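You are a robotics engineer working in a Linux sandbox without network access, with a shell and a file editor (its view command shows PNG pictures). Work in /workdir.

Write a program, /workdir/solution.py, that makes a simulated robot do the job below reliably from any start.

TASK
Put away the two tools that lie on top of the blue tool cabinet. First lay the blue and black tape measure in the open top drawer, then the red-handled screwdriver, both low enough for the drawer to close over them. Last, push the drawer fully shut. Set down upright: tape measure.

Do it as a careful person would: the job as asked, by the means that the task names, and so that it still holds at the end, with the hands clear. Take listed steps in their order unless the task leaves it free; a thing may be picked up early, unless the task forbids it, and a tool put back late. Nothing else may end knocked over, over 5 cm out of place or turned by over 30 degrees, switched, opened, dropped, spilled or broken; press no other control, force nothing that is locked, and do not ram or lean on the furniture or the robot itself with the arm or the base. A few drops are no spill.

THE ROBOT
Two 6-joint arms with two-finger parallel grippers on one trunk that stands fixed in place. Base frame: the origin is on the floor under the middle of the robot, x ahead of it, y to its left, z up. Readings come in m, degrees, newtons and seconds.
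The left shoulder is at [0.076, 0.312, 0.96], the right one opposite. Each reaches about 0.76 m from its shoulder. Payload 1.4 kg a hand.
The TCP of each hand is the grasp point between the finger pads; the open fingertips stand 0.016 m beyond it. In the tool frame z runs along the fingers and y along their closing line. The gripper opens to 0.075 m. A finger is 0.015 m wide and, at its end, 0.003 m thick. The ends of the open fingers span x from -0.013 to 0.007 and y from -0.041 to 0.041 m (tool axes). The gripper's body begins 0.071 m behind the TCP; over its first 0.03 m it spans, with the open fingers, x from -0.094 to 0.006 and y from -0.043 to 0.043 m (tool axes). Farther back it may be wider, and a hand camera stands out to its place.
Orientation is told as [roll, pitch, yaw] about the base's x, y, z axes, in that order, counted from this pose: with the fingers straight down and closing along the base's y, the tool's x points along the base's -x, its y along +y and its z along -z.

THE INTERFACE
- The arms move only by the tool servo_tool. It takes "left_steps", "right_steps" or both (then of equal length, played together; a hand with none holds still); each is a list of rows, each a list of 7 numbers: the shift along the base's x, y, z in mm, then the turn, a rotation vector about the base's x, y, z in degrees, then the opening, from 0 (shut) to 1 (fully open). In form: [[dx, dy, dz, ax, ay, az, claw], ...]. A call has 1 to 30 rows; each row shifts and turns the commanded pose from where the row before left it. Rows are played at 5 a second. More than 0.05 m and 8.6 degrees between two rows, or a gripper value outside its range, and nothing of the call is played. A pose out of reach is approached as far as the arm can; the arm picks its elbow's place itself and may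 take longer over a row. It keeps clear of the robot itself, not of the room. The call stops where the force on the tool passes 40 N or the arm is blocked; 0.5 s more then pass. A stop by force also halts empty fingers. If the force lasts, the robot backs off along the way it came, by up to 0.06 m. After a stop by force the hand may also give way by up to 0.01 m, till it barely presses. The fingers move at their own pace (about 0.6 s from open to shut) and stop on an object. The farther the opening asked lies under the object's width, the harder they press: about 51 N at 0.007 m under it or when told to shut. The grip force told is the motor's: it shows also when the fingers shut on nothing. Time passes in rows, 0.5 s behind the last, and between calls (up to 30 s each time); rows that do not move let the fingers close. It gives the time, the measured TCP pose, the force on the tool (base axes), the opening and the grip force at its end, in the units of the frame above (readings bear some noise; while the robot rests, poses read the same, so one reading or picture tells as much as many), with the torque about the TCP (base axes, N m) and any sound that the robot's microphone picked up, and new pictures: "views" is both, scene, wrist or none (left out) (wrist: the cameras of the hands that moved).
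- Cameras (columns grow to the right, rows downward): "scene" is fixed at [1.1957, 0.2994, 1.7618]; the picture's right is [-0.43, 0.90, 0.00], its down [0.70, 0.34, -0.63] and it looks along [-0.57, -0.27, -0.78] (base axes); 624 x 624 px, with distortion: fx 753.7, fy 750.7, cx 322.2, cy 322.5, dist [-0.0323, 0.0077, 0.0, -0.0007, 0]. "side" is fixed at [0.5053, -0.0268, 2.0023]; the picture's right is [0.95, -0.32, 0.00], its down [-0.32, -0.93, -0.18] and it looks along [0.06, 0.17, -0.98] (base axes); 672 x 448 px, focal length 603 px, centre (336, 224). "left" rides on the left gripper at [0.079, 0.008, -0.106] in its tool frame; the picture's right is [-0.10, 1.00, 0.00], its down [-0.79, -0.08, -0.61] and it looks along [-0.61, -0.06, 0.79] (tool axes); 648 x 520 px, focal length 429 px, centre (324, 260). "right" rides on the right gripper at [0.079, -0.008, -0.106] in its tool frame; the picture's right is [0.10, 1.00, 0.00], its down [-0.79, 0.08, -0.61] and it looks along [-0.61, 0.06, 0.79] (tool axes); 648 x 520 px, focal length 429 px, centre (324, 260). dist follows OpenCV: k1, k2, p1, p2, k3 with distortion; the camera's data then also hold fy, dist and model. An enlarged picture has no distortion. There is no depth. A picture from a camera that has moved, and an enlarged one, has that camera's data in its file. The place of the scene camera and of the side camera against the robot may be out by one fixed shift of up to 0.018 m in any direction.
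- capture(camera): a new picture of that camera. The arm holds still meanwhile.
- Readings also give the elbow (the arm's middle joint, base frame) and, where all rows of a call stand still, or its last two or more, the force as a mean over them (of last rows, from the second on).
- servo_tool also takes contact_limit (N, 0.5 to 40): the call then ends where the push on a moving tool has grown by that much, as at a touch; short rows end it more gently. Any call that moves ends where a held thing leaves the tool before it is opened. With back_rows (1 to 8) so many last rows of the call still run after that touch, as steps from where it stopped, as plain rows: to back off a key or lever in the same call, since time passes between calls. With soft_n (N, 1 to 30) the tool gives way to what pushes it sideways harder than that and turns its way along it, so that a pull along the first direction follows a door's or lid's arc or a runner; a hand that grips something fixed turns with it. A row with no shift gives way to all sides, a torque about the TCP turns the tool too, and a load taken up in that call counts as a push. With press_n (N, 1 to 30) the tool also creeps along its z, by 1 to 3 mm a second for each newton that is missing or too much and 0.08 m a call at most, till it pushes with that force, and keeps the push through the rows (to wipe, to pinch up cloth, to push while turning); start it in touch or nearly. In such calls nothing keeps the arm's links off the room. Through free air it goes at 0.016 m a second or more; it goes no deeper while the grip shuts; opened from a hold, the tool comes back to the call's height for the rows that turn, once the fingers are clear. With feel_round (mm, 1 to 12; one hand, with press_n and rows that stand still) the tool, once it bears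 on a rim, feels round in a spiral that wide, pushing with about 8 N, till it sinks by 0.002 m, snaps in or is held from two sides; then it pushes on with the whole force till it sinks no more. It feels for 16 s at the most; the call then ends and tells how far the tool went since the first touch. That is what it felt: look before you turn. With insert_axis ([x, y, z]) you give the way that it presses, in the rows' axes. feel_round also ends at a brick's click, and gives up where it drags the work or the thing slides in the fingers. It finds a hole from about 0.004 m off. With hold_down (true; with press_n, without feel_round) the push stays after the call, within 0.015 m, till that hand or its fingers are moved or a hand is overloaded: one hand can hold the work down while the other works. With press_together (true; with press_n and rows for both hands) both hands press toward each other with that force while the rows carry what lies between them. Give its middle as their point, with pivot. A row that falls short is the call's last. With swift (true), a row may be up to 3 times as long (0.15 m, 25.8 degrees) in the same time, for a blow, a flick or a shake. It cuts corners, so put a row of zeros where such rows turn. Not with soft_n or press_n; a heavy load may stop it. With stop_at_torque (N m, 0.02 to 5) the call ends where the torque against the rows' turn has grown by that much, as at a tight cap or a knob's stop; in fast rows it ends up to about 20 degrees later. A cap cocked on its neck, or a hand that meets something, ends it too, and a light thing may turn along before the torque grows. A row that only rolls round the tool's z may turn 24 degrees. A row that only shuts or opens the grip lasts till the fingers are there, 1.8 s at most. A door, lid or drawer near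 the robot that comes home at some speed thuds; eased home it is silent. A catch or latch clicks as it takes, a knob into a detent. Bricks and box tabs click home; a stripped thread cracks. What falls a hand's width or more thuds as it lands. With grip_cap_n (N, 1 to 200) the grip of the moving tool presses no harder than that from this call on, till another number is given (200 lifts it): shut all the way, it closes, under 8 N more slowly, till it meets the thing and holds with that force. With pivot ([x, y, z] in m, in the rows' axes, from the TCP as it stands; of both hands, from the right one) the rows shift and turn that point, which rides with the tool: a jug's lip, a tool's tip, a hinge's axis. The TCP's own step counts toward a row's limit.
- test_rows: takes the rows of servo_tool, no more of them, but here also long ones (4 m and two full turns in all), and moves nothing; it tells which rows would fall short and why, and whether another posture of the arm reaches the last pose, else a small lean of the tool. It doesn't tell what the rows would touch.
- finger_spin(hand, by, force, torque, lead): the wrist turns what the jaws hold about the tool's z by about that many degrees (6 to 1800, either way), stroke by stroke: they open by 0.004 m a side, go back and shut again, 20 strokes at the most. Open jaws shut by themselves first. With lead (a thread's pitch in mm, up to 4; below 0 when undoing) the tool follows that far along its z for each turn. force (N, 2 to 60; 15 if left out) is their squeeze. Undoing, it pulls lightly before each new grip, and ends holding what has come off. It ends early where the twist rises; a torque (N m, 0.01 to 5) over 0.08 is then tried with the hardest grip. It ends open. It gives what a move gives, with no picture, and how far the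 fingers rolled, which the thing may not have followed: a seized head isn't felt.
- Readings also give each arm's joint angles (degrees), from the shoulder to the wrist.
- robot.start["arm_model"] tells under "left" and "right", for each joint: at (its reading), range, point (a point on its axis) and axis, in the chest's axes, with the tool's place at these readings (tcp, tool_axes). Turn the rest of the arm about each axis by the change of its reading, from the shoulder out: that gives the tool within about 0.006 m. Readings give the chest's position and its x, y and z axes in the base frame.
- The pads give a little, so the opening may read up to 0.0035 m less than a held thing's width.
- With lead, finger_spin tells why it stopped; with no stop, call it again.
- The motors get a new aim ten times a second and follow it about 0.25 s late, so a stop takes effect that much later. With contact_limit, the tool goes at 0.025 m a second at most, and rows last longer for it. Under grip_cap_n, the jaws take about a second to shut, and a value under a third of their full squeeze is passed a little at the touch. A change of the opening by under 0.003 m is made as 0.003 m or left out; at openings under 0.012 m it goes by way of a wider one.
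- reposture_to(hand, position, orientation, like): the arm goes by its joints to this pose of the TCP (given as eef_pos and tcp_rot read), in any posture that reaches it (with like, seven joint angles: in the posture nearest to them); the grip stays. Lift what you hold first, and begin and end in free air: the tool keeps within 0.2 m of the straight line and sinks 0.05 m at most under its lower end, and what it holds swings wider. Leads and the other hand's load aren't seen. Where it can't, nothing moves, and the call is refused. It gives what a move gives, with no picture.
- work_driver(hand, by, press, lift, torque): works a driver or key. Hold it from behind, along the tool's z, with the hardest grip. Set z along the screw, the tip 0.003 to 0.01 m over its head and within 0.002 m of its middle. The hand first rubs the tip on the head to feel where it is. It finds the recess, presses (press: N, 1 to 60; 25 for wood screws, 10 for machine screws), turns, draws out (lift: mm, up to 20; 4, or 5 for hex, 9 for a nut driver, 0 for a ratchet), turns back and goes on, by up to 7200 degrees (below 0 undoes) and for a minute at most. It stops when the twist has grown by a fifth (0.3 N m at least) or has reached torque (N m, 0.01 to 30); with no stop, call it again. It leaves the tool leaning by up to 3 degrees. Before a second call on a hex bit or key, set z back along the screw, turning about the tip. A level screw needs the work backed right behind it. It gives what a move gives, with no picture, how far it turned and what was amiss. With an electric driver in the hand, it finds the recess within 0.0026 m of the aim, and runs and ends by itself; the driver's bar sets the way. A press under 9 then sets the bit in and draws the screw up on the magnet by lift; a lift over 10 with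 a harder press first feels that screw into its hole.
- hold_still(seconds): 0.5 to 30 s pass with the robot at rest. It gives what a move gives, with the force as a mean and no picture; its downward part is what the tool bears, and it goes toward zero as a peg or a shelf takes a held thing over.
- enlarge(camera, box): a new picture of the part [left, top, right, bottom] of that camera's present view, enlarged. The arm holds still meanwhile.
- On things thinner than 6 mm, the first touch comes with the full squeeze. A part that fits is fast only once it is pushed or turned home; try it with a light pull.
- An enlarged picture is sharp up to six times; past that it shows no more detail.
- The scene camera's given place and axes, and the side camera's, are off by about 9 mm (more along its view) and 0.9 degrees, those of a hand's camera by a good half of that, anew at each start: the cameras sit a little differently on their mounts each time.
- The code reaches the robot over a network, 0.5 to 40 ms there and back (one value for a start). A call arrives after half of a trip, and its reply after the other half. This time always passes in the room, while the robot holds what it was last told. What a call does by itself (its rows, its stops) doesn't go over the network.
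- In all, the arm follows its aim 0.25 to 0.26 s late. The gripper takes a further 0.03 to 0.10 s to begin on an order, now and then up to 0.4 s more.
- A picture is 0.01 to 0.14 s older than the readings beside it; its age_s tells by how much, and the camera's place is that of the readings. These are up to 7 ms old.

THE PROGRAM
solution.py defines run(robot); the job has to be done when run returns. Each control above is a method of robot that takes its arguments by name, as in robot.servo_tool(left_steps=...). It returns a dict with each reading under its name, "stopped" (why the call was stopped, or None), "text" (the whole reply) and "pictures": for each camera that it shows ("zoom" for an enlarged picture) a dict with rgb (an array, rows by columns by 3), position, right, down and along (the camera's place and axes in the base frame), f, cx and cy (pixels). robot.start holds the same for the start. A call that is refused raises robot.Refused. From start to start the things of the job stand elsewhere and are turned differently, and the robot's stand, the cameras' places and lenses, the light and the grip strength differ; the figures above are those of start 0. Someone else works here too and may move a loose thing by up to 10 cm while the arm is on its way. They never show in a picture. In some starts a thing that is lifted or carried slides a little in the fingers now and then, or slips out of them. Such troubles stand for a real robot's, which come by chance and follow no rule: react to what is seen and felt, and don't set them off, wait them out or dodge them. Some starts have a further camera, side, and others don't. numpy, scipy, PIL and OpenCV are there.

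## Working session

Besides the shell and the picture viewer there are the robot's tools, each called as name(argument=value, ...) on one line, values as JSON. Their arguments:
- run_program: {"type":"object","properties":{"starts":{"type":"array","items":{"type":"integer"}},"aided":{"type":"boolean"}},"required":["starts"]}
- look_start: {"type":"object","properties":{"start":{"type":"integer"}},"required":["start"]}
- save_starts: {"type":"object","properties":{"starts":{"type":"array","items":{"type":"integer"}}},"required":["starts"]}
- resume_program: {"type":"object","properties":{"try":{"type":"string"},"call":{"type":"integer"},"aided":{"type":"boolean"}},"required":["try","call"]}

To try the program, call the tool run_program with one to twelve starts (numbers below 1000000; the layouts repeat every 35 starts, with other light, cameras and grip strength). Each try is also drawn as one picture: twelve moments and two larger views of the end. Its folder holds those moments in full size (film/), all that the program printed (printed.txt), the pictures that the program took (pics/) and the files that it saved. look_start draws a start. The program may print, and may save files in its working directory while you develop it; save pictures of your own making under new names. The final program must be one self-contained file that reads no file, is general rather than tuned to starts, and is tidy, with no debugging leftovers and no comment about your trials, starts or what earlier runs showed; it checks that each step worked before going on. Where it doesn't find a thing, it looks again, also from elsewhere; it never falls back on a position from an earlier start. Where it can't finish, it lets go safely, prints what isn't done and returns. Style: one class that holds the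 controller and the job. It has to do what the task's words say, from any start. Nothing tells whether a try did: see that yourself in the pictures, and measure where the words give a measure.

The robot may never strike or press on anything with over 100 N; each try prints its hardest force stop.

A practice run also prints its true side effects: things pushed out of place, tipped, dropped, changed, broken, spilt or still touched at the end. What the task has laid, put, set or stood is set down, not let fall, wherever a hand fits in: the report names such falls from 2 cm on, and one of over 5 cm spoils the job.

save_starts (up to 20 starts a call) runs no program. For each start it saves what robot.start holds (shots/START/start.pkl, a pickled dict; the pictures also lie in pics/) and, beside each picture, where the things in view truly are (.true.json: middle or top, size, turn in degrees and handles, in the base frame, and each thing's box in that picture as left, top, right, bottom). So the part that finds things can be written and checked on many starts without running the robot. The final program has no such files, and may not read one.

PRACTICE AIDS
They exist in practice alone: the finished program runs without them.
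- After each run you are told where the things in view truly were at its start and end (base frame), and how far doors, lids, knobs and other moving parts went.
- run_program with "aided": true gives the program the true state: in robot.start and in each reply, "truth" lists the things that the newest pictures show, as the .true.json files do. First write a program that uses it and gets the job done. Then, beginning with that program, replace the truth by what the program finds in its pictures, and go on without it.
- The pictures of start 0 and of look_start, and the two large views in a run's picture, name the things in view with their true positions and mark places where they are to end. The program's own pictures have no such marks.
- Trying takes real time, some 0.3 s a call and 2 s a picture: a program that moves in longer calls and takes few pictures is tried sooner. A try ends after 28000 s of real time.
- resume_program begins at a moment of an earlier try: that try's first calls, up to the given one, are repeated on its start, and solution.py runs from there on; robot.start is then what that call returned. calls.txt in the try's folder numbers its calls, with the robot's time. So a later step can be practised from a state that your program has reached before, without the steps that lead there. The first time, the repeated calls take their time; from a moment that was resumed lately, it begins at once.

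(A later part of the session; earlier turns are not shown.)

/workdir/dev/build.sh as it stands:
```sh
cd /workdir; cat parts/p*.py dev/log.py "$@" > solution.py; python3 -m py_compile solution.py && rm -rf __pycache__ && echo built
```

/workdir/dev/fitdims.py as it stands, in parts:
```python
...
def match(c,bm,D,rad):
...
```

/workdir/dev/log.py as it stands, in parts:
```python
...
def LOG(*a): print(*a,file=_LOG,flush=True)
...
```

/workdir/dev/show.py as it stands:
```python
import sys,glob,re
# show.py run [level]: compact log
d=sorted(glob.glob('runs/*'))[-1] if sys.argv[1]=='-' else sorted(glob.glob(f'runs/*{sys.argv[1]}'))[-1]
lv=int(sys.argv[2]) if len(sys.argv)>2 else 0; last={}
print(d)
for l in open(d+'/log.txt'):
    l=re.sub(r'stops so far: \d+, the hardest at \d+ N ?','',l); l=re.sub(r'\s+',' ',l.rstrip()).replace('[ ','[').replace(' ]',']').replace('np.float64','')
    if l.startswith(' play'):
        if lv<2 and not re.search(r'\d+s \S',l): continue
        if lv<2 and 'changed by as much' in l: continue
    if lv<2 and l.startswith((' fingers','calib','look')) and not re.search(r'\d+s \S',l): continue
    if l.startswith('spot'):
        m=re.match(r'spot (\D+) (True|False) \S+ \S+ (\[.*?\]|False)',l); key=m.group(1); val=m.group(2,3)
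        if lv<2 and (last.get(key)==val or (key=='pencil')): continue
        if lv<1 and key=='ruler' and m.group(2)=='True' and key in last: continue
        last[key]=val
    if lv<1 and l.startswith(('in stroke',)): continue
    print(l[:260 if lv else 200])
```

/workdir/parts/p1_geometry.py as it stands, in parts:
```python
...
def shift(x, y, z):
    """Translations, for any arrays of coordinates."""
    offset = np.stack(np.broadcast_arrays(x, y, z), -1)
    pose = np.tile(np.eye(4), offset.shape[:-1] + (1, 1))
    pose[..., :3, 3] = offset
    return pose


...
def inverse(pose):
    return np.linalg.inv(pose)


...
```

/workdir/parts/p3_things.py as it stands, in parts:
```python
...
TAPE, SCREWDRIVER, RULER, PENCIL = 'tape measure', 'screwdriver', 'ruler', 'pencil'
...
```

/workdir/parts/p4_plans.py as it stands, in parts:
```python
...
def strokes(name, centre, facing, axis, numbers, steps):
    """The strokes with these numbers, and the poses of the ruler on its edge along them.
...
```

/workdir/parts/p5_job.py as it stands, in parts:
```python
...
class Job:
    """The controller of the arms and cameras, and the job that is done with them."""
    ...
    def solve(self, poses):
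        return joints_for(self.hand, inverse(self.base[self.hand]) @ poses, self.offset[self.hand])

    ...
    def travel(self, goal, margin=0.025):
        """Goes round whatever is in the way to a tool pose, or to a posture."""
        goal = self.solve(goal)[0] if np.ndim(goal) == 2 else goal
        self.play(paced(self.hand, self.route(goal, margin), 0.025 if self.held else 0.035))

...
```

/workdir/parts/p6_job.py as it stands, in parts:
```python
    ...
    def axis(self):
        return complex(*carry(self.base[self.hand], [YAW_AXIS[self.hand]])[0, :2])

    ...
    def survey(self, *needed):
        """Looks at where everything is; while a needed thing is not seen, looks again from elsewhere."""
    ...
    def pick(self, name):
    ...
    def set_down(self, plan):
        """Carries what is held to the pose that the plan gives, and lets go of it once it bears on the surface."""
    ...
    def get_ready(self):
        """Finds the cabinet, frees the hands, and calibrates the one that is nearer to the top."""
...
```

```bash
cd /workdir && python3 dev/show.py 015_start17 1 > /tmp/l.txt; grep -vE "^spot (tape|screw)|^inspect|^(at|in) stroke|^stow" /tmp/l.txt | cut -c1-190 | head -60; grep -c "^stroke" /tmp/l.txt;  grep -c "^drag" /tmp/l.txt
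```

```text
runs/015_start17
cabinet 376 0.3010000000000002 [(0.97), (0.96)]
adjust [0.98 0.98 0.87 0.91 0.94 0.97 0.96] [0.5 -0.5 0. 2.8 11.9 2.3 -0. 0.3 -0. -0.4 -1. -0.4 -0.2 0.1 0.1 0.7 -3. -5.7 -0.4]
spot ruler True 6375 0.6 [0.127 -0.149 0.933 0.852 -0. 0.] TRUE [0.124 -0.149 0.854] yaw 2 tilt 0 foot 0.8520 | err mm [2. -0. -0.] yaw -1
spot ruler True 6485 0.61 [0.127 -0.149 0.905 0.852 0. 0.] TRUE [0.124 -0.149 0.854] yaw 2 tilt 0 foot 0.8520 | err mm [2. -0. -0.] yaw -1
spot ruler True 6472 0.61 [0.127 -0.149 0.98 0.852 0. -0.] TRUE [0.124 -0.149 0.854] yaw 2 tilt 0 foot 0.8520 | err mm [2. 0. -0.] yaw -1
drag [-0.14, -15.0, 53.0, -90.0, -20.0, 0.1]
spot ruler True 7257 0.72 [0.128 -0.149 1.755 0.852 0. -0.] TRUE [0.124 -0.149 0.854] yaw 2 tilt 0 foot 0.8520 | err mm [4. -0. -0.] yaw -0
drag [-0.14, -15.0, 53.0, -90.0, -20.0, 0.1]
spot ruler True 6591 0.69 [0.03 -0.145 -178.138 0.852 0. 0.] TRUE [0.028 -0.145 0.854] yaw 1 tilt 0 foot 0.8520 | err mm [2. -0. -0.] yaw 1
spot ruler True 6227 0.68 [0.03 -0.144 1.752 0.852 0. -0.] TRUE [0.028 -0.145 0.854] yaw 1 tilt 0 foot 0.8520 | err mm [2. 0. -0.] yaw 1
spot ruler True 6225 0.67 [0.03 -0.145 2. 0.852 0. -0.] TRUE [0.028 -0.145 0.854] yaw 1 tilt 0 foot 0.8520 | err mm [2. -0. -1.] yaw 1
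drag [-0.14, -15.0, 38.0, -90.0, -20.0, 0.1]
spot ruler True 7658 0.75 [0.031 -0.146 1.601 0.852 0. -0.] TRUE [0.028 -0.145 0.854] yaw 1 tilt 0 foot 0.8520 | err mm [3. -1. -1.] yaw 1
drag [-0.14, -15.0, 33.0, -90.0, -20.0, 0.1]
spot ruler True 8435 0.74 [-0.063 -0.144 2.118 0.852 0. 0.] TRUE [-0.064 -0.144 0.854] yaw 1 tilt 0 foot 0.8520 | err mm [1. -0. -1.] yaw 1
spot ruler True 8293 0.74 [-0.066 -0.144 2.117 0.852 0. 0.] TRUE [-0.064 -0.144 0.854] yaw 1 tilt 0 foot 0.8520 | err mm [-1. -0. -1.] yaw 1
spot ruler True 8408 0.75 [-0.063 -0.144 2.17 0.852 -0. 0.] TRUE [-0.064 -0.144 0.854] yaw 1 tilt 0 foot 0.8520 | err mm [1. -0. -1.] yaw 1
spot ruler True 7250 0.68 [-0.061 -0.145 1.422 0.852 -0. 0.] TRUE [-0.064 -0.144 0.854] yaw 1 tilt 0 foot 0.8520 | err mm [3. -1. -0.] yaw 0
touch True 0.0006 [1.5 1.5]
picked ruler TRUE [-0.064 -0.144 0.854] yaw 1 tilt 0 foot 0.8520 | err mm [5. -1. 3.] yaw 0
touch False -0.0048 [2. 1.2]
touch False -0.0064 [4. 1.7]
spot ruler True 8010 0.67 [-0.07 -0.122 15.827 0.852 -0. -0.] TRUE [-0.071 -0.123 0.854] yaw 16 tilt 0 foot 0.8520 | err mm [1. 1. -1.] yaw -0
spot ruler True 8056 0.67 [-0.069 -0.122 15.843 0.852 -0. -0.] TRUE [-0.071 -0.123 0.854] yaw 16 tilt 0 foot 0.8520 | err mm [1. 1. -0.] yaw -0
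spot ruler True 7983 0.67 [-0.069 -0.122 15.142 0.852 -0. 0.] TRUE [-0.071 -0.123 0.854] yaw 16 tilt 0 foot 0.8520 | err mm [2. 1. -0.] yaw -1
spot ruler True 8022 0.67 [-0.069 -0.123 15.192 0.852 -0. 0.] TRUE [-0.071 -0.123 0.854] yaw 16 tilt 0 foot 0.8520 | err mm [2. 1. -0.] yaw -1
spot ruler True 7520 0.66 [-0.068 -0.124 15.63 0.852 -0. 0.] TRUE [-0.071 -0.123 0.854] yaw 16 tilt 0 foot 0.8520 | err mm [3. -1. -0.] yaw -0
touch False -0.0 [3.9 1.4]
picked ruler TRUE [-0.071 -0.123 0.854] yaw 16 tilt 0 foot 0.8520 | err mm [8. 0. 3.] yaw -0
stroke [45.006 0.02 0.514 0.15 -15.186 4.992 13.454] [-0.154] predict (-0.009 0.167 57) (-0.017 0.154 58)
stroke [45.379 0.019 0.664 0.15 -14.646 4.991 13.514] [-0.144] predict (-0.010 0.166 59) (-0.013 0.159 58)
stroke [-49.601 0.043 28.28 0.098 -16.147 7.9 10.] [-0.189] predict (0.094 0.072 3) (0.072 0.073 4)
stroke [-51.581 0.038 28.458 0.099 -10.668 7.992 10.122] [-0.177] predict (0.085 0.068 -2) (0.064 0.069 -4)
stroke [41.035 0.025 7.662 0.15 -6.433 9.042 26.876] [-0.127] predict (-0.034 0.157 63) (-0.036 0.149 62)
 play 45 tcp [-0.0903 -0.0008 1.0785] err [-106.1 172.1 9.7] F [2.2, 0.6, 0.6] gap 0.0 430s stopped in row 24 (left hand): the held thing left the tool; the commanded pose is now the measure
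SETBACK the ruler has slipped out of the fingers
spot ruler True 4615 0.58 [-0.023 0.16 -160.488 0.96 -0. 0.] TRUE [-0.019 0.159 0.961] yaw 20 tilt 180 foot 0.9600 | err mm [-4. 1. 1.] yaw -0
spot ruler True 4721 0.59 [-0.023 0.157 19.977 0.96 0. -0.] TRUE [-0.019 0.159 0.961] yaw 20 tilt 180 foot 0.9600 | err mm [-3. -1. 1.] yaw -0
drag [-0.14, 15.0, 53.0, -90.0, -20.0, 0.1]
spot ruler True 6095 0.69 [-0.021 0.16 21.028 0.96 0. -0.] TRUE [-0.019 0.159 0.961] yaw 20 tilt 180 foot 0.9600 | err mm [-2. 1. 1.] yaw 1
drag [-0.14, 15.0, 53.0, -90.0, -20.0, 0.1]
spot ruler True 4998 0.62 [-0.021 0.159 19.966 0.96 0. -0.] TRUE [-0.019 0.159 0.961] yaw 20 tilt 180 foot 0.9600 | err mm [-2. 0. 1.] yaw -0
spot ruler True 4995 0.62 [-0.021 0.159 19.932 0.96 0. -0.] TRUE [-0.019 0.159 0.961] yaw 20 tilt 180 foot 0.9600 | err mm [-2. 0. 1.] yaw -0
drag [-0.14, 0.0, 58.0, -90.0, -20.0, 0.1]
spot ruler True 6408 0.68 [-0.019 0.161 21.136 0.96 0. -0.] TRUE [-0.019 0.159 0.961] yaw 20 tilt 180 foot 0.9600 | err mm [-0. 2. 1.] yaw 1
drag [-0.14, 0.0, 53.0, -90.0, -20.0, 0.1]
spot ruler True 5456 0.62 [-0.026 0.16 19.992 0.96 0. -0.] TRUE [-0.019 0.159 0.961] yaw 20 tilt 180 foot 0.9600 | err mm [-7. 1. 1.] yaw -0
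spot ruler True 5455 0.62 [-0.026 0.16 19.973 0.96 0. -0.] TRUE [-0.019 0.159 0.961] yaw 20 tilt 180 foot 0.9600 | err mm [-7. 1. 0.] yaw -0
drag [-0.14, 15.0, 53.0, -90.0, -20.0, 0.1]
spot ruler True 6090 0.69 [-0.024 0.16 20.277 0.96 0. -0.] TRUE [-0.019 0.159 0.961] yaw 20 tilt 180 foot 0.9600 | err mm [-5. 1. 0.] yaw 0
drag [-0.14, 15.0, 53.0, -90.0, -20.0, 0.1]
spot ruler True 5312 0.63 [-0.045 0.149 20.076 0.96 0. -0.] TRUE [-0.019 0.159 0.961] yaw 20 tilt 180 foot 0.9600 | err mm [-26. -10. 0.] yaw 0
spot ruler True 5306 0.63 [-0.044 0.149 20.048 0.96 0. -0.] TRUE [-0.019 0.159 0.961] yaw 20 tilt 180 foot 0.9600 | err mm [-25. -10. 1.] yaw 0
drag [-0.14, 15.0, 53.0, -90.0, -20.0, 0.1]
spot ruler True 6232 0.69 [-0.044 0.15 20.068 0.96 0. -0.] TRUE [-0.019 0.159 0.961] yaw 20 tilt 180 foot 0.9600 | err mm [-25. -9. 0.] yaw 0
drag [-0.14, 15.0, 48.0, -90.0, -20.0, 0.1]
spot ruler True 5162 0.62 [-0.044 0.15 20.046 0.96 0. -0.] TRUE [-0.041 0.151 0.961] yaw 20 tilt 180 foot 0.9600 | err mm [-3. -1. 0.] yaw 0
spot ruler True 5150 0.62 [-0.044 0.15 20.022 0.96 0. -0.] TRUE [-0.041 0.151 0.961] yaw 20 tilt 180 foot 0.9600 | err mm [-3. -1. 0.] yaw 0
drag [-0.14, 0.0, 53.0, 90.0, -40.0, 0.1]
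12
86
```

```bash
cd /workdir && grep -E "SETBACK|^stroke|picked|left the tool" /tmp/l.txt | cut -c1-150 | tail -14; python3 dev/show.py 015_start17 2 > /tmp/l2.txt; awk '/^drag/{n++} n==2||n==6||n==12' /tmp/l2.txt | grep -E "^drag|play" | cut -c1-120
```

```text
stroke [-51.581 0.038 28.458 0.099 -10.668 7.992 10.122] [-0.177] predict (0.085 0.068 -2) (0.064 0.069 -4)
stroke [41.035 0.025 7.662 0.15 -6.433 9.042 26.876] [-0.127] predict (-0.034 0.157 63) (-0.036 0.149 62)
 play 45 tcp [-0.0903 -0.0008 1.0785] err [-106.1 172.1 9.7] F [2.2, 0.6, 0.6] gap 0.0 430s stopped in row 24 (left hand): the held thing left the too
SETBACK the ruler has slipped out of the fingers
picked ruler TRUE [-0.15 0.114 0.962] yaw 20 tilt 180 foot 0.9600 | err mm [3. 1. 2.] yaw 0
stroke [44.932 0.023 4.974 0.15 -12.131 7.092 18.824] [-0.128] predict (-0.032 0.157 60) (-0.036 0.148 60)
stroke [44.831 0.023 5.218 0.15 -11.963 7.08 18.774] [-0.118] predict (-0.031 0.157 60) (-0.036 0.147 60)
stroke [-51.189 0.03 29.059 0.087 -18.698 10. 10.767] [-0.176] predict (0.080 0.078 8) (0.059 0.075 7)
stroke [-52.166 0.031 29.957 0.087 -19.396 9.398 10.] [-0.163] predict (0.076 0.077 7) (0.056 0.074 6)
stroke [32.21 0.034 14.804 0.15 0.483 7.066 22.504] [-0.122] predict (-0.043 0.166 61) (-0.051 0.149 61)
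stroke [33.297 0.033 13.356 0.15 -1.171 5.492 17.649] [-0.112] predict (-0.044 0.166 61) (-0.051 0.150 60)
stroke [-52.497 0.058 45. 0.15 0.433 9.139 10.] [-0.156] predict (0.044 0.080 8) (0.013 0.071 1)
 play 45 tcp [-0.1433 0.041 1.1112] err [41.9 -187.9 43.8] F [0.6, 0.0, 0.7] gap 0.0 709s heard: thud stopped in row 22 (left hand): the held thing le
SETBACK the ruler has slipped out of the fingers
drag [-0.14, -15.0, 53.0, -90.0, -20.0, 0.1]
 play 1 tcp [-0.0015 -0.1565 0.9362] err [-1.5 0.3 -4.3] F [-3.9, 1.1, -0.5] gap 0.075 279s
 play 1 tcp [0.0009 -0.1584 0.9386] err [0.9 -1.5 -1.8] F [-3.2, 1.3, -2.6] gap 0.075 279s
 play 3 tcp [-0.0014 -0.1556 0.9134] err [-1.4 1.3 -0.1] F [2.3, -0.3, 2.3] gap 0.075 280s
 play 6 tcp [0.0033 -0.1577 0.8968] err [3.3 -0.8 9.3] F [0.5, 0.1, 3.8] gap 0.0749 282s
 play 18 tcp [-0.0947 -0.1499 0.896] err [5. -0.1 8.5] F [5.5, -2.3, 0.7] gap 0.0749 286s
 play 3 tcp [-0.1002 -0.1502 0.9383] err [-0.5 -0.5 -2.2] F [0.7, -0.6, -1.6] gap 0.075 287s
drag [-0.14, 15.0, 53.0, -90.0, -20.0, 0.1]
 play 1 tcp [-0.1432 0.1175 1.0488] err [-0.7 -0.1 0.3] F [7.3, -0.3, 3.2] gap 0.075 443s
 play 3 tcp [-0.1429 0.1189 1.0165] err [-0.4 1.3 -5.] F [15.2, -0.6, 2.3] gap 0.075 445s
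 play 1 tcp [-0.1408 0.1161 1.0172] err [1.7 -1.6 -4.3] F [-1.4, 0.0, -1.8] gap 0.075 445s
 play 1 tcp [-0.1432 0.1182 1.0203] err [-0.7 0.6 -1.1] F [-2.1, 0.4, -1.9] gap 0.075 446s
 play 5 tcp [-0.14 0.1177 1.0055] err [2.5 0.1 10.1] F [12.6, -0.6, 3.5] gap 0.0749 448s
 play 18 tcp [-0.2338 0.08 1.0005] err [0.8 1.2 5.1] F [5.5, -0.6, 0.2] gap 0.075 452s
 play 4 tcp [-0.235 0.0797 1.0547] err [-0.3 0.9 6.2] F [0.8, -0.2, 0.6] gap 0.075 453s
drag [-0.14, 15.0, 48.0, -90.0, -20.0, 0.1]
 play 2 tcp [-0.165 0.113 1.0479] err [-0.7 -0.3 0.6] F [-10.4, 0.1, -4.8] gap 0.075 497s
 play 3 tcp [-0.1638 0.1141 1.0114] err [0.4 0.9 -8.9] F [6.5, -0.3, 1.8] gap 0.075 498s
 play 1 tcp [-0.1639 0.1135 1.0153] err [0.3 0.3 -5.] F [3.9, -0.6, -0.3] gap 0.075 499s
 play 1 tcp [-0.1638 0.1137 1.0226] err [0.4 0.4 2.3] F [7.2, -0.7, 2.1] gap 0.075 500s
 play 1 tcp [-0.1647 0.1123 1.0181] err [-0.5 -0.9 -2.2] F [-7.9, 0.6, -3.3] gap 0.075 500s
 play 5 tcp [-0.1631 0.1148 1.0045] err [1.1 1.6 10.2] F [8.0, 0.0, 1.5] gap 0.075 502s
 play 18 tcp [-0.2544 0.0731 0.9996] err [1.3 0.3 5.3] F [6.0, -0.6, 1.4] gap 0.075 506s
 play 4 tcp [-0.2547 0.0729 1.0528] err [1. 0. 5.5] F [-2.6, -0.3, -3.6] gap 0.075 508s
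```

```bash
cd /workdir && export OMP_NUM_THREADS=1 OPENBLAS_NUM_THREADS=1; awk '$2>335 && $2<432' runs/015_start17/calls.txt | grep capture | awk '{printf "%s:%s ",$1,$2}'; echo; ls runs/015_start17/pics | grep left.png | tr '\n' ' ' | cut -c1-900
```

```text
262:347.9 263:347.9 264:347.9 265:349.1 266:349.1 267:349.2 268:350.4 269:350.4 270:350.4 271:351.7 272:351.7 273:351.7 277:356.5 278:356.5 279:356.6 287:367.6 288:367.6 289:367.7 292:377.4 293:377.4 294:377.4 305:395.6 306:395.6 307:395.6 311:409.4 312:409.4 313:409.4 320:422.1 321:422.2 322:422.2 324:430.3 325:430.3 326:430.3 
1003_left.png 1013_left.png 1016_left.png 1022_left.png 1032_left.png 1035_left.png 1041_left.png 1051_left.png 1054_left.png 1060_left.png 1070_left.png 1073_left.png 1079_left.png 1090_left.png 1093_left.png 1099_left.png 1110_left.png 1113_left.png 1119_left.png 1128_left.png 1131_left.png 1137_left.png 1149_left.png 1152_left.png 1158_left.png 1168_left.png 1171_left.png 1177_left.png 1188_left.png 1191_left.png 1197_left.png 1207_left.png 1210_left.png 1216_left.png 190_left.png 192_left.png 195_left.png 197_left.png 199_left.png 201_left.png 204_left.png 206_left.png 209_left.png 212_left.png 215_left.png 222_left.png 231_left.png 234_left.png 237_left.png 243_left.png 254_left.png 257_left.png 260_left.png 266_left.png 275_left.png 280_left.png 292_left.png 295_left.png 298_left.png 301_left.png 307_left.png 317_left.png 322_left.png 335_left.png 341_left.png 350_left.png 354_left
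```

```bash
cd /workdir && python3 - <<'E'
from PIL import Image
ims=[Image.open(f'runs/015_start17/pics/{n}_left.png').convert('RGB') for n in (317,322,335,341,350)]
W=Image.new('RGB',(1300,780))
for k,im in enumerate(ims[:4]):
    W.paste(im.crop((160,130,485,325)).resize((650,390),Image.LANCZOS).point(lambda v:min(255,int((v/255)**.6*255))),(650*(k%2),390*(k//2)))
W.save('view/grip.png')
E
```

```text
(no output)
```

View /workdir/view/grip.png

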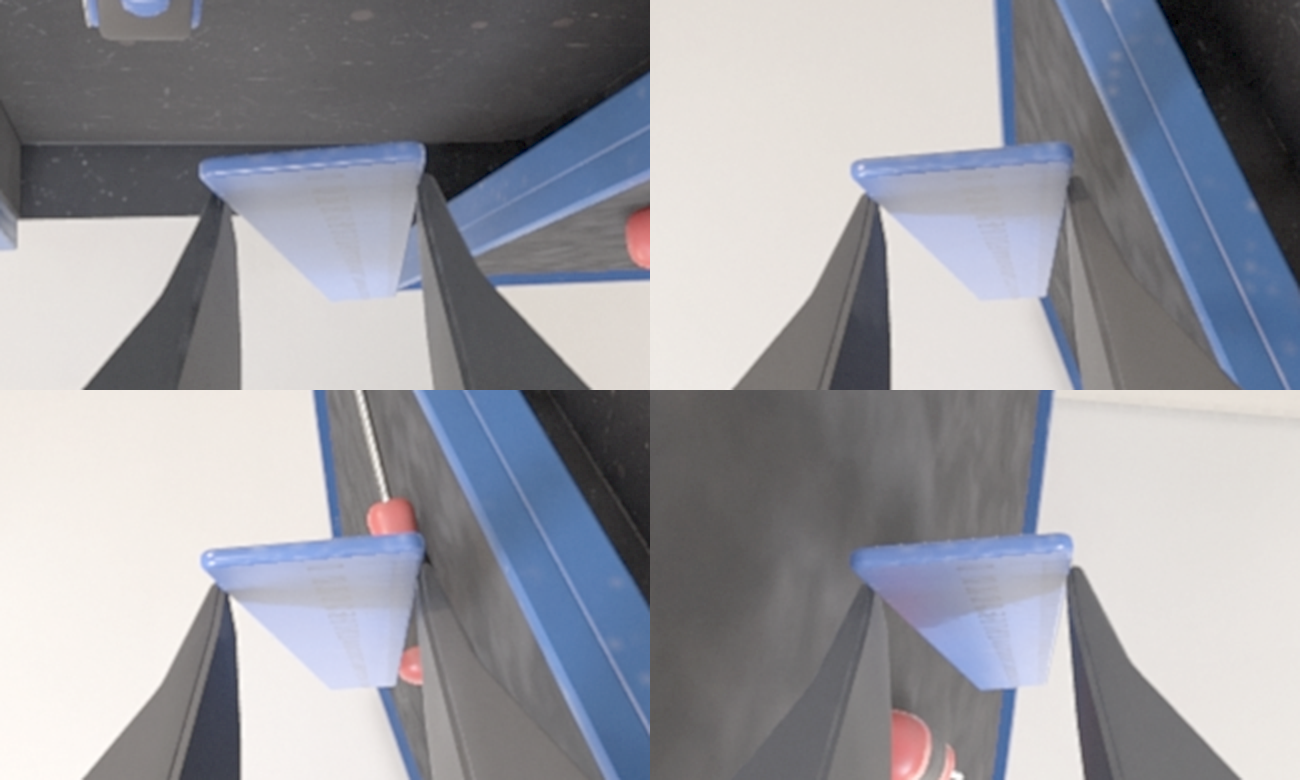

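```bash
cd /workdir && cat > dev/x_flip.py <<'E'
def run(robot):
    j=Job(robot); j.get_ready(); j.survey(RULER,SCREWDRIVER,TAPE); j.pick(RULER); j.survey()
    ax=j.axis(); c=complex(-.05,.15); c=ax+(c-ax)/abs(c-ax)*.8
    goals=[]
    for a in (40,-50):
        t=shift(0,0,.1)@strokes(SCREWDRIVER,c,1+0j,ax,np.array([[a,.03,0,.1,0,5,20]]),2)[1][0,0]@inverse(j.in_hand)
        goals.append(t); LOG('goal',t[:3,3].round(3),j.solve(t))
    for k in range(14):
        try: j.travel(goals[k%2])
        except Setback as e: LOG('SETBACK',k,e); break
    if j.held: j.survey(); j.set_down(j.plan_return)
E
bash dev/build.sh dev/x_flip.py
```

```text
built
```

run_program(starts=[12,17,14])

```text
start 12: the program ran to its end; ended at 104 s after 60 calls; force stops 0; side effects: none; picture: runs/016_start12/film.png
truly, at the start (base frame, m): tape measure middle [0.798, 0.334, 0.993], turned -39.0 degrees; top tool cabinet drawer inside top [0.672, 0.036, 0.852], turned -45.0 degrees; cross screwdriver middle [0.899, 0.205, 0.975], turned 7.0 degrees; top tool cabinet drawer middle [0.609, -0.027, 0.872], slid to 0.3 (shut 0.0, open 0.375); pencil middle [0.454, 0.032, 0.856], turned -45.0 degrees; hex key middle [0.623, 0.232, 0.855], turned -40.0 degrees; ruler middle [0.59, 0.058, 0.854], turned -29.0 degrees
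truly, at the end (base frame, m): tape measure middle [0.798, 0.334, 0.993], turned -39.0 degrees; top tool cabinet drawer inside top [0.672, 0.036, 0.852], turned -45.0 degrees; cross screwdriver middle [0.899, 0.205, 0.975], turned 7.0 degrees; top tool cabinet drawer middle [0.609, -0.027, 0.872], slid to 0.3 (shut 0.0, open 0.375); pencil middle [0.454, 0.032, 0.856], turned -45.0 degrees; ruler middle [0.592, 0.059, 0.854], turned -30.0 degrees; hex key middle [0.623, 0.232, 0.855], turned -40.0 degrees; second tool cabinet drawer middle [0.821, 0.185, 0.779], slid to 0.0 (shut 0.0, open 0.375)
truly, parts that move: top tool cabinet drawer slides from 0 (shut) to 375 (open) mm: 300 at the start, 300 to 300 on the way, 300 at the end; second tool cabinet drawer slides from 0 (shut) to 375 (open) mm: 0 at the start, 0 to 0 on the way, 0 at the end; third tool cabinet drawer slides from 0 (shut) to 375 (open) mm: 0 at the start, 0 to 0 on the way, 0 at the end

start 17: the program ran to its end; ended at 81 s after 55 calls; force stops 0; side effects: none; picture: runs/016_start17/film.png
truly, at the start (base frame, m): tape measure middle [0.817, 0.306, 0.993], turned -131.0 degrees; top tool cabinet drawer inside top [0.672, 0.036, 0.852], turned -45.0 degrees; cross screwdriver middle [0.918, 0.112, 0.975], turned -43.0 degrees; top tool cabinet drawer middle [0.609, -0.027, 0.872], slid to 0.3 (shut 0.0, open 0.375); pencil middle [0.454, 0.032, 0.856], turned -45.0 degrees; hex key middle [0.623, 0.232, 0.855], turned -40.0 degrees; ruler middle [0.59, 0.058, 0.854], turned -29.0 degrees
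truly, at the end (base frame, m): tape measure middle [0.817, 0.306, 0.993], turned -131.0 degrees; top tool cabinet drawer inside top [0.672, 0.036, 0.852], turned -45.0 degrees; cross screwdriver middle [0.918, 0.112, 0.975], turned -43.0 degrees; top tool cabinet drawer middle [0.609, -0.027, 0.872], slid to 0.3 (shut 0.0, open 0.375); pencil middle [0.454, 0.032, 0.856], turned -45.0 degrees; ruler middle [0.587, 0.059, 0.854], turned -30.0 degrees; hex key middle [0.623, 0.232, 0.855], turned -40.0 degrees
truly, parts that move: top tool cabinet drawer slides from 0 (shut) to 375 (open) mm: 300 at the start, 300 to 300 on the way, 300 at the end; third tool cabinet drawer slides from 0 (shut) to 375 (open) mm: 0 at the start, 0 to 0 on the way, 0 at the end; fourth tool cabinet drawer slides from 0 (shut) to 375 (open) mm: 0 at the start, 0 to 0 on the way, 0 at the end

start 14: the program ran to its end; ended at 86 s after 57 calls; force stops 0; side effects: none; picture: runs/016_start14/film.png
truly, at the start (base frame, m): tape measure middle [0.57, 0.16, 0.993], turned 45.0 degrees; top tool cabinet drawer inside top [0.602, -0.105, 0.852], turned -45.0 degrees; cross screwdriver middle [0.757, -0.021, 0.975], turned -48.0 degrees; top tool cabinet drawer middle [0.538, -0.169, 0.872], slid to 0.3 (shut 0.0, open 0.375); pencil middle [0.383, -0.11, 0.856], turned -45.0 degrees; hex key middle [0.552, 0.091, 0.855], turned -40.0 degrees; ruler middle [0.519, -0.083, 0.854], turned -29.0 degrees
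truly, at the end (base frame, m): tape measure middle [0.57, 0.16, 0.993], turned 45.0 degrees; top tool cabinet drawer inside top [0.602, -0.105, 0.852], turned -45.0 degrees; cross screwdriver middle [0.757, -0.021, 0.975], turned -48.0 degrees; top tool cabinet drawer middle [0.538, -0.169, 0.872], slid to 0.3 (shut 0.0, open 0.375); pencil middle [0.383, -0.11, 0.856], turned -45.0 degrees; ruler middle [0.514, -0.086, 0.854], turned -30.0 degrees; hex key middle [0.552, 0.091, 0.855], turned -40.0 degrees; second tool cabinet drawer middle [0.75, 0.043, 0.779], slid to 0.0 (shut 0.0, open 0.375)
truly, parts that move: top tool cabinet drawer slides from 0 (shut) to 375 (open) mm: 300 at the start, 300 to 300 on the way, 300 at the end; second tool cabinet drawer slides from 0 (shut) to 375 (open) mm: 0 at the start, 0 to 0 on the way, 0 at the end; third tool cabinet drawer slides from 0 (shut) to 375 (open) mm: 0 at the start, 0 to 0 on the way, 0 at the end
```

```bash
cd /workdir; for s in 12 17 14; do grep -A12 "^goal" runs/016_start$s/log.txt | grep -E "goal|play|SETB" | head -8| cut -c1-170; done
```

```text
goal [ 0.085 -0.112  1.104] (array([ 28.6367732 ,  65.55849647,  13.76      ,  29.577384  , 108.00623639,  85.34590208]), np.float64(-26.299602682161133))
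goal [-0.275  0.256  1.102] (array([-16.89140494,  45.58152695,  48.77584039,  16.4943319 ,  63.54643729, -88.66547665]), np.float64(12.507920193859903))
  play 28  tcp [ 0.0609 -0.1198  1.0981] err [-0.3 -0.8  5.7] F [-6.0, 3.9, 0.2] gap 0.0328 63s 
  play 50  tcp [-0.1209  0.134   1.0513] err [ 153.6 -122.   -51.2] F [16.7, -1.8, 3.3] gap 0.0328 69s 
  play 50  tcp [-0.2754  0.2575  1.088 ] err [ -0.9   1.5 -14.5] F [12.1, 3.3, 2.6] gap 0.0328 74s 
  play 50  tcp [-0.0434  0.0316  1.0805] err [-104.6  150.6  -11.9] F [-2.9, 0.8, 0.7] gap 0.0328 81s 
  play 50  tcp [-0.0381  0.0228  1.0786] err [-99.3 141.7 -13.8] F [-3.6, 1.3, -0.2] gap 0.0328 82s left hand out of reach, approached as far as the arm can: row 2 (row 2
SETBACK 2 the arm has not got through: out of reach
goal [ 0.088 -0.099  1.104] (array([ 28.03453655,  65.5857095 ,  13.76      ,  29.33346439, 108.03307027,  84.4996594 ]), np.float64(-29.268673541306796))
goal [-0.263  0.253  1.102] (array([-15.68382629,  45.92556792,  47.7830842 ,  16.68562325,  63.98045422, -88.68232205]), np.float64(12.011542102045322))
  play 28  tcp [ 0.0516 -0.1091  1.088 ] err [-10.3  -2.2  -2.7] F [-0.1, 0.7, 0.8] gap 0.0328 59s left hand out of reach, approached as far as the arm can: row 27 (row 2
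SETBACK 0 the arm has not got through: out of reach
  play 27  tcp [-0.2096 -0.1543  1.0308] err [ 1.7 -0.6 -0.1] F [7.3, -3.8, 2.5] gap 0.0328 66s 
  play 1  tcp [-0.2115 -0.1538  1.0294] err [-0.2 -0.2 -1.5] F [3.8, -1.2, 2.3] gap 0.0328 67s 
goal [ 0.053 -0.108  1.105] (array([ 39.72187978,  65.16493231,  13.76      ,  30.33938244, 107.05420689,  85.27915558]), np.float64(-22.068282883342523))
goal [-0.209  0.32   1.104] (array([ -4.58430781,  48.45497104,  44.05054969,  18.39325091,  63.64311864, -88.47530296]), np.float64(10.1452748436778))
  play 24  tcp [ 0.0284 -0.1135  1.0985] err [-5.7 -3.3  3.2] F [-3.7, 3.1, -0.4] gap 0.0326 64s left hand out of reach, approached as far as the arm can: row 24 (row 24:
SETBACK 0 the arm has not got through: out of reach
  play 24  tcp [-0.2159 -0.157   1.0284] err [-1.7  1.4 -7.6] F [3.7, -2.8, 0.1] gap 0.0326 70s 
  play 1  tcp [-0.2149 -0.1577  1.0349] err [-0.7  0.7 -1.1] F [0.2, 0.3, -1.8] gap 0.0326 71s 
```

```bash
cd /workdir && sed -i 's/abs(c-ax)\*.8/abs(c-ax)*.72/' dev/x_flip.py && bash dev/build.sh dev/x_flip.py
```

```text
built
```

run_program(starts=[12,17], aided=true)

```text
start 12: the program crashed; ended at 210 s after 69 calls; force stops 0; side effects: ruler tipped; ruler was pushed out of place; ruler is still touched; picture: runs/017_start12/film.png
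truly, at the start (base frame, m): tape measure middle [0.798, 0.334, 0.993], turned -39.0 degrees; top tool cabinet drawer inside top [0.672, 0.036, 0.852], turned -45.0 degrees; cross screwdriver middle [0.899, 0.205, 0.975], turned 7.0 degrees; top tool cabinet drawer middle [0.609, -0.027, 0.872], slid to 0.3 (shut 0.0, open 0.375); pencil middle [0.454, 0.032, 0.856], turned -45.0 degrees; hex key middle [0.623, 0.232, 0.855], turned -40.0 degrees; ruler middle [0.59, 0.058, 0.854], turned -29.0 degrees
truly, at the end (base frame, m): tape measure middle [0.798, 0.334, 0.993], turned -39.0 degrees; top tool cabinet drawer inside top [0.672, 0.036, 0.852], turned -45.0 degrees; cross screwdriver middle [0.899, 0.205, 0.975], turned 7.0 degrees; top tool cabinet drawer middle [0.609, -0.027, 0.872], slid to 0.3 (shut 0.0, open 0.375); ruler middle [0.769, 0.414, 1.056], turned -29.0 degrees; pencil middle [0.454, 0.032, 0.856], turned -45.0 degrees; hex key middle [0.623, 0.232, 0.855], turned -40.0 degrees
truly, parts that move: top tool cabinet drawer slides from 0 (shut) to 375 (open) mm: 300 at the start, 300 to 300 on the way, 300 at the end; second tool cabinet drawer slides from 0 (shut) to 375 (open) mm: 0 at the start, 0 to 0 on the way, 0 at the end; third tool cabinet drawer slides from 0 (shut) to 375 (open) mm: 0 at the start, 0 to 0 on the way, 0 at the end
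Traceback (most recent call last):
  File "solution.py", line 1731, in run
    if j.held: j.survey(); j.set_down(j.plan_return)
                           ~~~~~~~~~~^^^^^^^^^^^^^^^
  File "solution.py", line 1500, in set_down
    name, (pose,) = self.held, self.line_up(plan)
                               ~~~~~~~~~~~~^^^^^^
  File "solution.py", line 1465, in line_up
    start, *rest = plan()
                   ~~~~^^
  File "solution.py", line 1388, in plan_return
    raise Setback(f'the {self.held} cannot be laid back')
<run_path>.Setback: the ruler cannot be laid back

start 17: the program ran to its end; ended at 224 s after 79 calls; force stops 0; side effects: none; picture: runs/017_start17/film.png
truly, at the start (base frame, m): tape measure middle [0.817, 0.306, 0.993], turned -131.0 degrees; top tool cabinet drawer inside top [0.672, 0.036, 0.852], turned -45.0 degrees; cross screwdriver middle [0.918, 0.112, 0.975], turned -43.0 degrees; top tool cabinet drawer middle [0.609, -0.027, 0.872], slid to 0.3 (shut 0.0, open 0.375); pencil middle [0.454, 0.032, 0.856], turned -45.0 degrees; hex key middle [0.623, 0.232, 0.855], turned -40.0 degrees; ruler middle [0.59, 0.058, 0.854], turned -29.0 degrees
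truly, at the end (base frame, m): tape measure middle [0.817, 0.306, 0.993], turned -131.0 degrees; top tool cabinet drawer inside top [0.672, 0.036, 0.852], turned -45.0 degrees; cross screwdriver middle [0.918, 0.112, 0.975], turned -43.0 degrees; top tool cabinet drawer middle [0.609, -0.027, 0.872], slid to 0.3 (shut 0.0, open 0.375); pencil middle [0.454, 0.032, 0.856], turned -45.0 degrees; ruler middle [0.589, 0.06, 0.854], turned -33.0 degrees; hex key middle [0.623, 0.232, 0.855], turned -40.0 degrees
truly, parts that move: top tool cabinet drawer slides from 0 (shut) to 375 (open) mm: 300 at the start, 300 to 300 on the way, 300 at the end; third tool cabinet drawer slides from 0 (shut) to 375 (open) mm: 0 at the start, 0 to 0 on the way, 0 at the end; fourth tool cabinet drawer slides from 0 (shut) to 375 (open) mm: 0 at the start, 0 to 0 on the way, 0 at the end
```

```bash
cd /workdir && for s in 12 17; do python3 dev/show.py 017_start$s 2 | grep -E "goal|inspect|SETB|picked|touch" | cut -c1-200;  python3 dev/show.py 017_start$s 2 | grep -c "play [345][0-9] "; done; python3 dev/show.py 017_start12 2 | tail -8 | cut -c1-200
```

```text
touch False -0.0004 [2.5 0.]
picked ruler TRUE [-0.074 -0.122 0.854] yaw 15 tilt 0 foot 0.8520 | err mm [7. 1. 3.] yaw 0
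inspect 6257 [0.44 0.65] [0.4 0.6 -0.2 5.2 -0.9 4.9] TRUE [-0.076 -0.124 1.009] yaw 15 tilt 2 foot 1.0040 | err mm [5. 2. -3.] yaw -0
goal [0.022 -0.161 1.108] (array([32.23361578, 40.62159147, 55.30493751, 14.21784579, 112.16153794, 86.82672202]), (15.772468755547767))
goal [-0.334 0.204 1.104] (array([-20.70126184, 24.80350757, 81.59689578, 4.33881583, 59.2982327 , -89.87441993]), (23.143008136240354))
inspect 3090 [-0.56 1.23] [0.8 28.3 -0. -9.8 2. 2.] TRUE [-0.199 0.255 1.056] yaw 16 tilt 74 foot 1.0000 | err mm [3. -0. -0.] yaw 0
26
touch True 0.0006 [3.6 1.5]
picked ruler TRUE [-0.074 -0.123 0.854] yaw 15 tilt 0 foot 0.8520 | err mm [5. 2. 3.] yaw -0
inspect 7569 [0.37 0.61] [-0. 0.3 0.6 8.3 1.6 2.] TRUE [-0.078 -0.123 1.007] yaw 15 tilt 2 foot 1.0010 | err mm [1. 2. -3.] yaw -0
goal [0.028 -0.147 1.11] (array([31.12948752, 42.09385176, 53.52062301, 13.79386889, 110.87141463, 86.53085477]), (14.880311504522258))
goal [-0.32 0.201 1.101] (array([-18.84247888, 25.1486276 , 80.9807449 , 4.69305974, 61.41878688, -89.02500234]), (28.610372451481396))
inspect 5076 [0.44 0.6] [-0.1 0.4 -1.1 -2.7 -0.8 0.7] TRUE [-0.182 0.191 1.079] yaw -9 tilt 68 foot 1.0470 | err mm [0. 4. 0.] yaw -1
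inspect 7763 [0.5 0.61] [0.5 0.4 0.2 3.1 -0.4 -0.6] TRUE [-0.083 -0.13 1.018] yaw 14 tilt 2 foot 1.0120 | err mm [1. 2. -4.] yaw 0
touch False -0.0047 [2.6 1.2]
touch False -0.0068 [3.7 2.2]
26
 play 50 tcp [0.0192 -0.1625 1.1152] err [-2.3 -1.5 6.8] F [2.9, -1.3, 1.2] gap 0.0325 199s
 play 50 tcp [-0.1711 0.0893 1.0665] err [163.4 -114.3 -38.] F [2.3, 0.2, -1.8] gap 0.0325 206s
 play 50 tcp [-0.3335 0.2048 1.098] err [0.9 1.3 -6.5] F [0.2, -1.4, -1.5] gap 0.0325 210s
look 0.91 120 [-0.3 0.1 -0. -1.1 -1.7 -0.7]
inspect 3090 [-0.56 1.23] [0.8 28.3 -0. -9.8 2. 2.] TRUE [-0.199 0.255 1.056] yaw 16 tilt 74 foot 1.0000 | err mm [3. -0. -0.] yaw 0
spot tape measure True 642 0.73 [-0.123 0.22 3.245 0.96 -0. -0.] TRUE [-0.122 0.219 0.993] yaw 6 tilt 1 foot 0.9600 | err mm [-1. 1. 1.] yaw -3
spot screwdriver True 1372 0.83 [0.042 0.198 50.512 0.96 -0. -0.] TRUE [0.041 0.199 0.975] yaw 52 tilt 0 foot 0.9600 | err mm [1. -1. 0.] yaw -1
spot pencil True 236 0.36 [-0.156 -0.235 -179.733 0.852 0. -0.] TRUE [-0.151 -0.238 0.856] yaw 0 tilt 0 foot 0.8520 | err mm [-5. 3. -0.] yaw 0
```

```bash
cd /workdir
python3 - <<'E'
import re,numpy as np
L=open('/tmp/l2.txt').read().split('\n'); cur=None; pos=None; out=[]
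for k,l in enumerate(L):
    if l.startswith('drag'): cur=l; p0=pos
    m=re.match(r'spot ruler True \S+ \S+ \[(\S+) (\S+) \S+ (\S+)',l)
    if m:
        pos=np.array([float(m[1]),float(m[2])])
        if cur and done: out.append((cur[5:],m[3],p0.round(2),round(1000*np.linalg.norm(pos-p0)))); cur=None
    if l.startswith('drag'): done=False
    if re.match(r' play (6|11|12|17|18|19) ',l): done=True
for o in out: print(*o)
E
```

```text
[-0.14, -15.0, 53.0, -90.0, -20.0, 0.1] 0.852 [ 0.13 -0.15] 98
[-0.14, -15.0, 33.0, -90.0, -20.0, 0.1] 0.852 [ 0.03 -0.15] 94
[-0.14, 15.0, 53.0, -90.0, -20.0, 0.1] 0.96 [-0.02  0.16] 4
[-0.14, 15.0, 53.0, -90.0, -20.0, 0.1] 0.96 [-0.02  0.16] 1
[-0.14, 0.0, 58.0, -90.0, -20.0, 0.1] 0.96 [-0.02  0.16] 3
[-0.14, 0.0, 53.0, -90.0, -20.0, 0.1] 0.96 [-0.02  0.16] 7
[-0.14, 15.0, 53.0, -90.0, -20.0, 0.1] 0.96 [-0.02  0.16] 24
[-0.14, 15.0, 48.0, -90.0, -20.0, 0.1] 0.96 [-0.04  0.15] 0
[-0.14, 0.0, 53.0, 90.0, -40.0, 0.1] 0.96 [-0.04  0.15] 23
[-0.14, 0.0, 48.0, 90.0, -20.0, 0.1] 0.96 [-0.07  0.15] 1
[-0.14, -15.0, 48.0, 90.0, -20.0, 0.1] 0.96 [-0.07  0.15] 1
[-0.1, 15.0, 53.0, -90.0, -20.0, 0.1] 0.96 [-0.06  0.15] 94
[-0.14, 15.0, 48.0, -90.0, -40.0, 0.1] 0.96 [-0.02  0.07] 4
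[-0.14, 15.0, 48.0, -90.0, -40.0, 0.1] 0.96 [-0.02  0.07] 26
[-0.14, -15.0, 53.0, -90.0, -20.0, 0.1] 0.96 [-0.04  0.07] 1
[-0.14, -15.0, 48.0, -90.0, -20.0, 0.1] 0.96 [-0.04  0.07] 41
[-0.1, -15.0, 48.0, -90.0, -40.0, 0.1] 0.96 [-0.08  0.06] 68
[-0.02, 15.0, 48.0, -90.0, -40.0, 0.1] 0.96 [-0.15  0.06] 27
[0.02, 0.0, 48.0, -90.0, -40.0, 0.1] 0.96 [-0.16  0.06] 9
[-0.06, -15.0, 43.0, -90.0, -20.0, 0.03] 0.96 [-0.17  0.06] 1
[-0.02, -15.0, 48.0, -90.0, -40.0, 0.06] 0.96 [-0.17  0.06] 1
[0.02, 0.0, 48.0, -90.0, -40.0, 0.1] 0.96 [-0.17  0.06] 4
[-0.06, -15.0, 43.0, -90.0, -20.0, 0.03] 0.96 [-0.17  0.06] 3
[-0.06, -15.0, 43.0, -90.0, -40.0, 0.03] 0.96 [-0.17  0.06] 3
[-0.06, -15.0, 43.0, -90.0, -20.0, 0.06] 0.96 [-0.17  0.06] 16
[-0.1, -15.0, 38.0, -90.0, -20.0, 0.03] 0.96 [-0.17  0.04] 1
[-0.02, 0.0, 43.0, 90.0, -40.0, 0.1] 0.96 [-0.18  0.04] 4
[0.02, -15.0, 53.0, -90.0, -40.0, 0.1] 0.96 [-0.18  0.04] 1
[0.02, -15.0, 53.0, -90.0, -40.0, 0.1] 0.96 [-0.18  0.04] 1
[0.02, -15.0, 53.0, -90.0, -40.0, 0.1] 0.96 [-0.18  0.04] 1
[0.02, -15.0, 53.0, -90.0, -40.0, 0.1] 0.96 [-0.18  0.05] 2
[0.02, -15.0, 53.0, -90.0, -40.0, 0.1] 0.96 [-0.18  0.05] 2
[0.02, -15.0, 53.0, -90.0, -40.0, 0.1] 0.96 [-0.17  0.05] 4
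[0.02, -15.0, 53.0, -90.0, -40.0, 0.1] 0.96 [-0.17  0.05] 4
[0.02, -15.0, 53.0, -90.0, -40.0, 0.1] 0.96 [-0.18  0.05] 0
[0.02, 0.0, 48.0, -90.0, -40.0, 0.1] 0.96 [-0.17  0.05] 3
[-0.06, -15.0, 43.0, -90.0, -20.0, 0.06] 0.96 [-0.17  0.05] 1
[0.02, -15.0, 53.0, -90.0, -40.0, 0.1] 0.96 [-0.17  0.05] 2
[0.02, 0.0, 48.0, -90.0, -40.0, 0.1] 0.96 [-0.18  0.05] 6
[0.02, -15.0, 53.0, -90.0, -40.0, 0.1] 0.96 [-0.17  0.05] 2
[0.02, -15.0, 53.0, -90.0, -40.0, 0.1] 0.96 [-0.17  0.05] 1
[0.02, 0.0, 48.0, -90.0, -40.0, 0.1] 0.96 [-0.18  0.05] 1
[0.02, -15.0, 53.0, -90.0, -40.0, 0.1] 0.96 [-0.17  0.05] 3
[0.02, -15.0, 53.0, -90.0, -40.0, 0.1] 0.96 [-0.17  0.05] 3
[0.02, 0.0, 48.0, -90.0, -40.0, 0.1] 0.96 [-0.17  0.05] 1
[-0.06, -15.0, 43.0, -90.0, -20.0, 0.06] 0.96 [-0.17  0.05] 1
[0.02, -15.0, 53.0, -90.0, -40.0, 0.1] 0.96 [-0.18  0.05] 1
[0.02, 0.0, 48.0, -90.0, -40.0, 0.1] 0.96 [-0.17  0.05] 1
```

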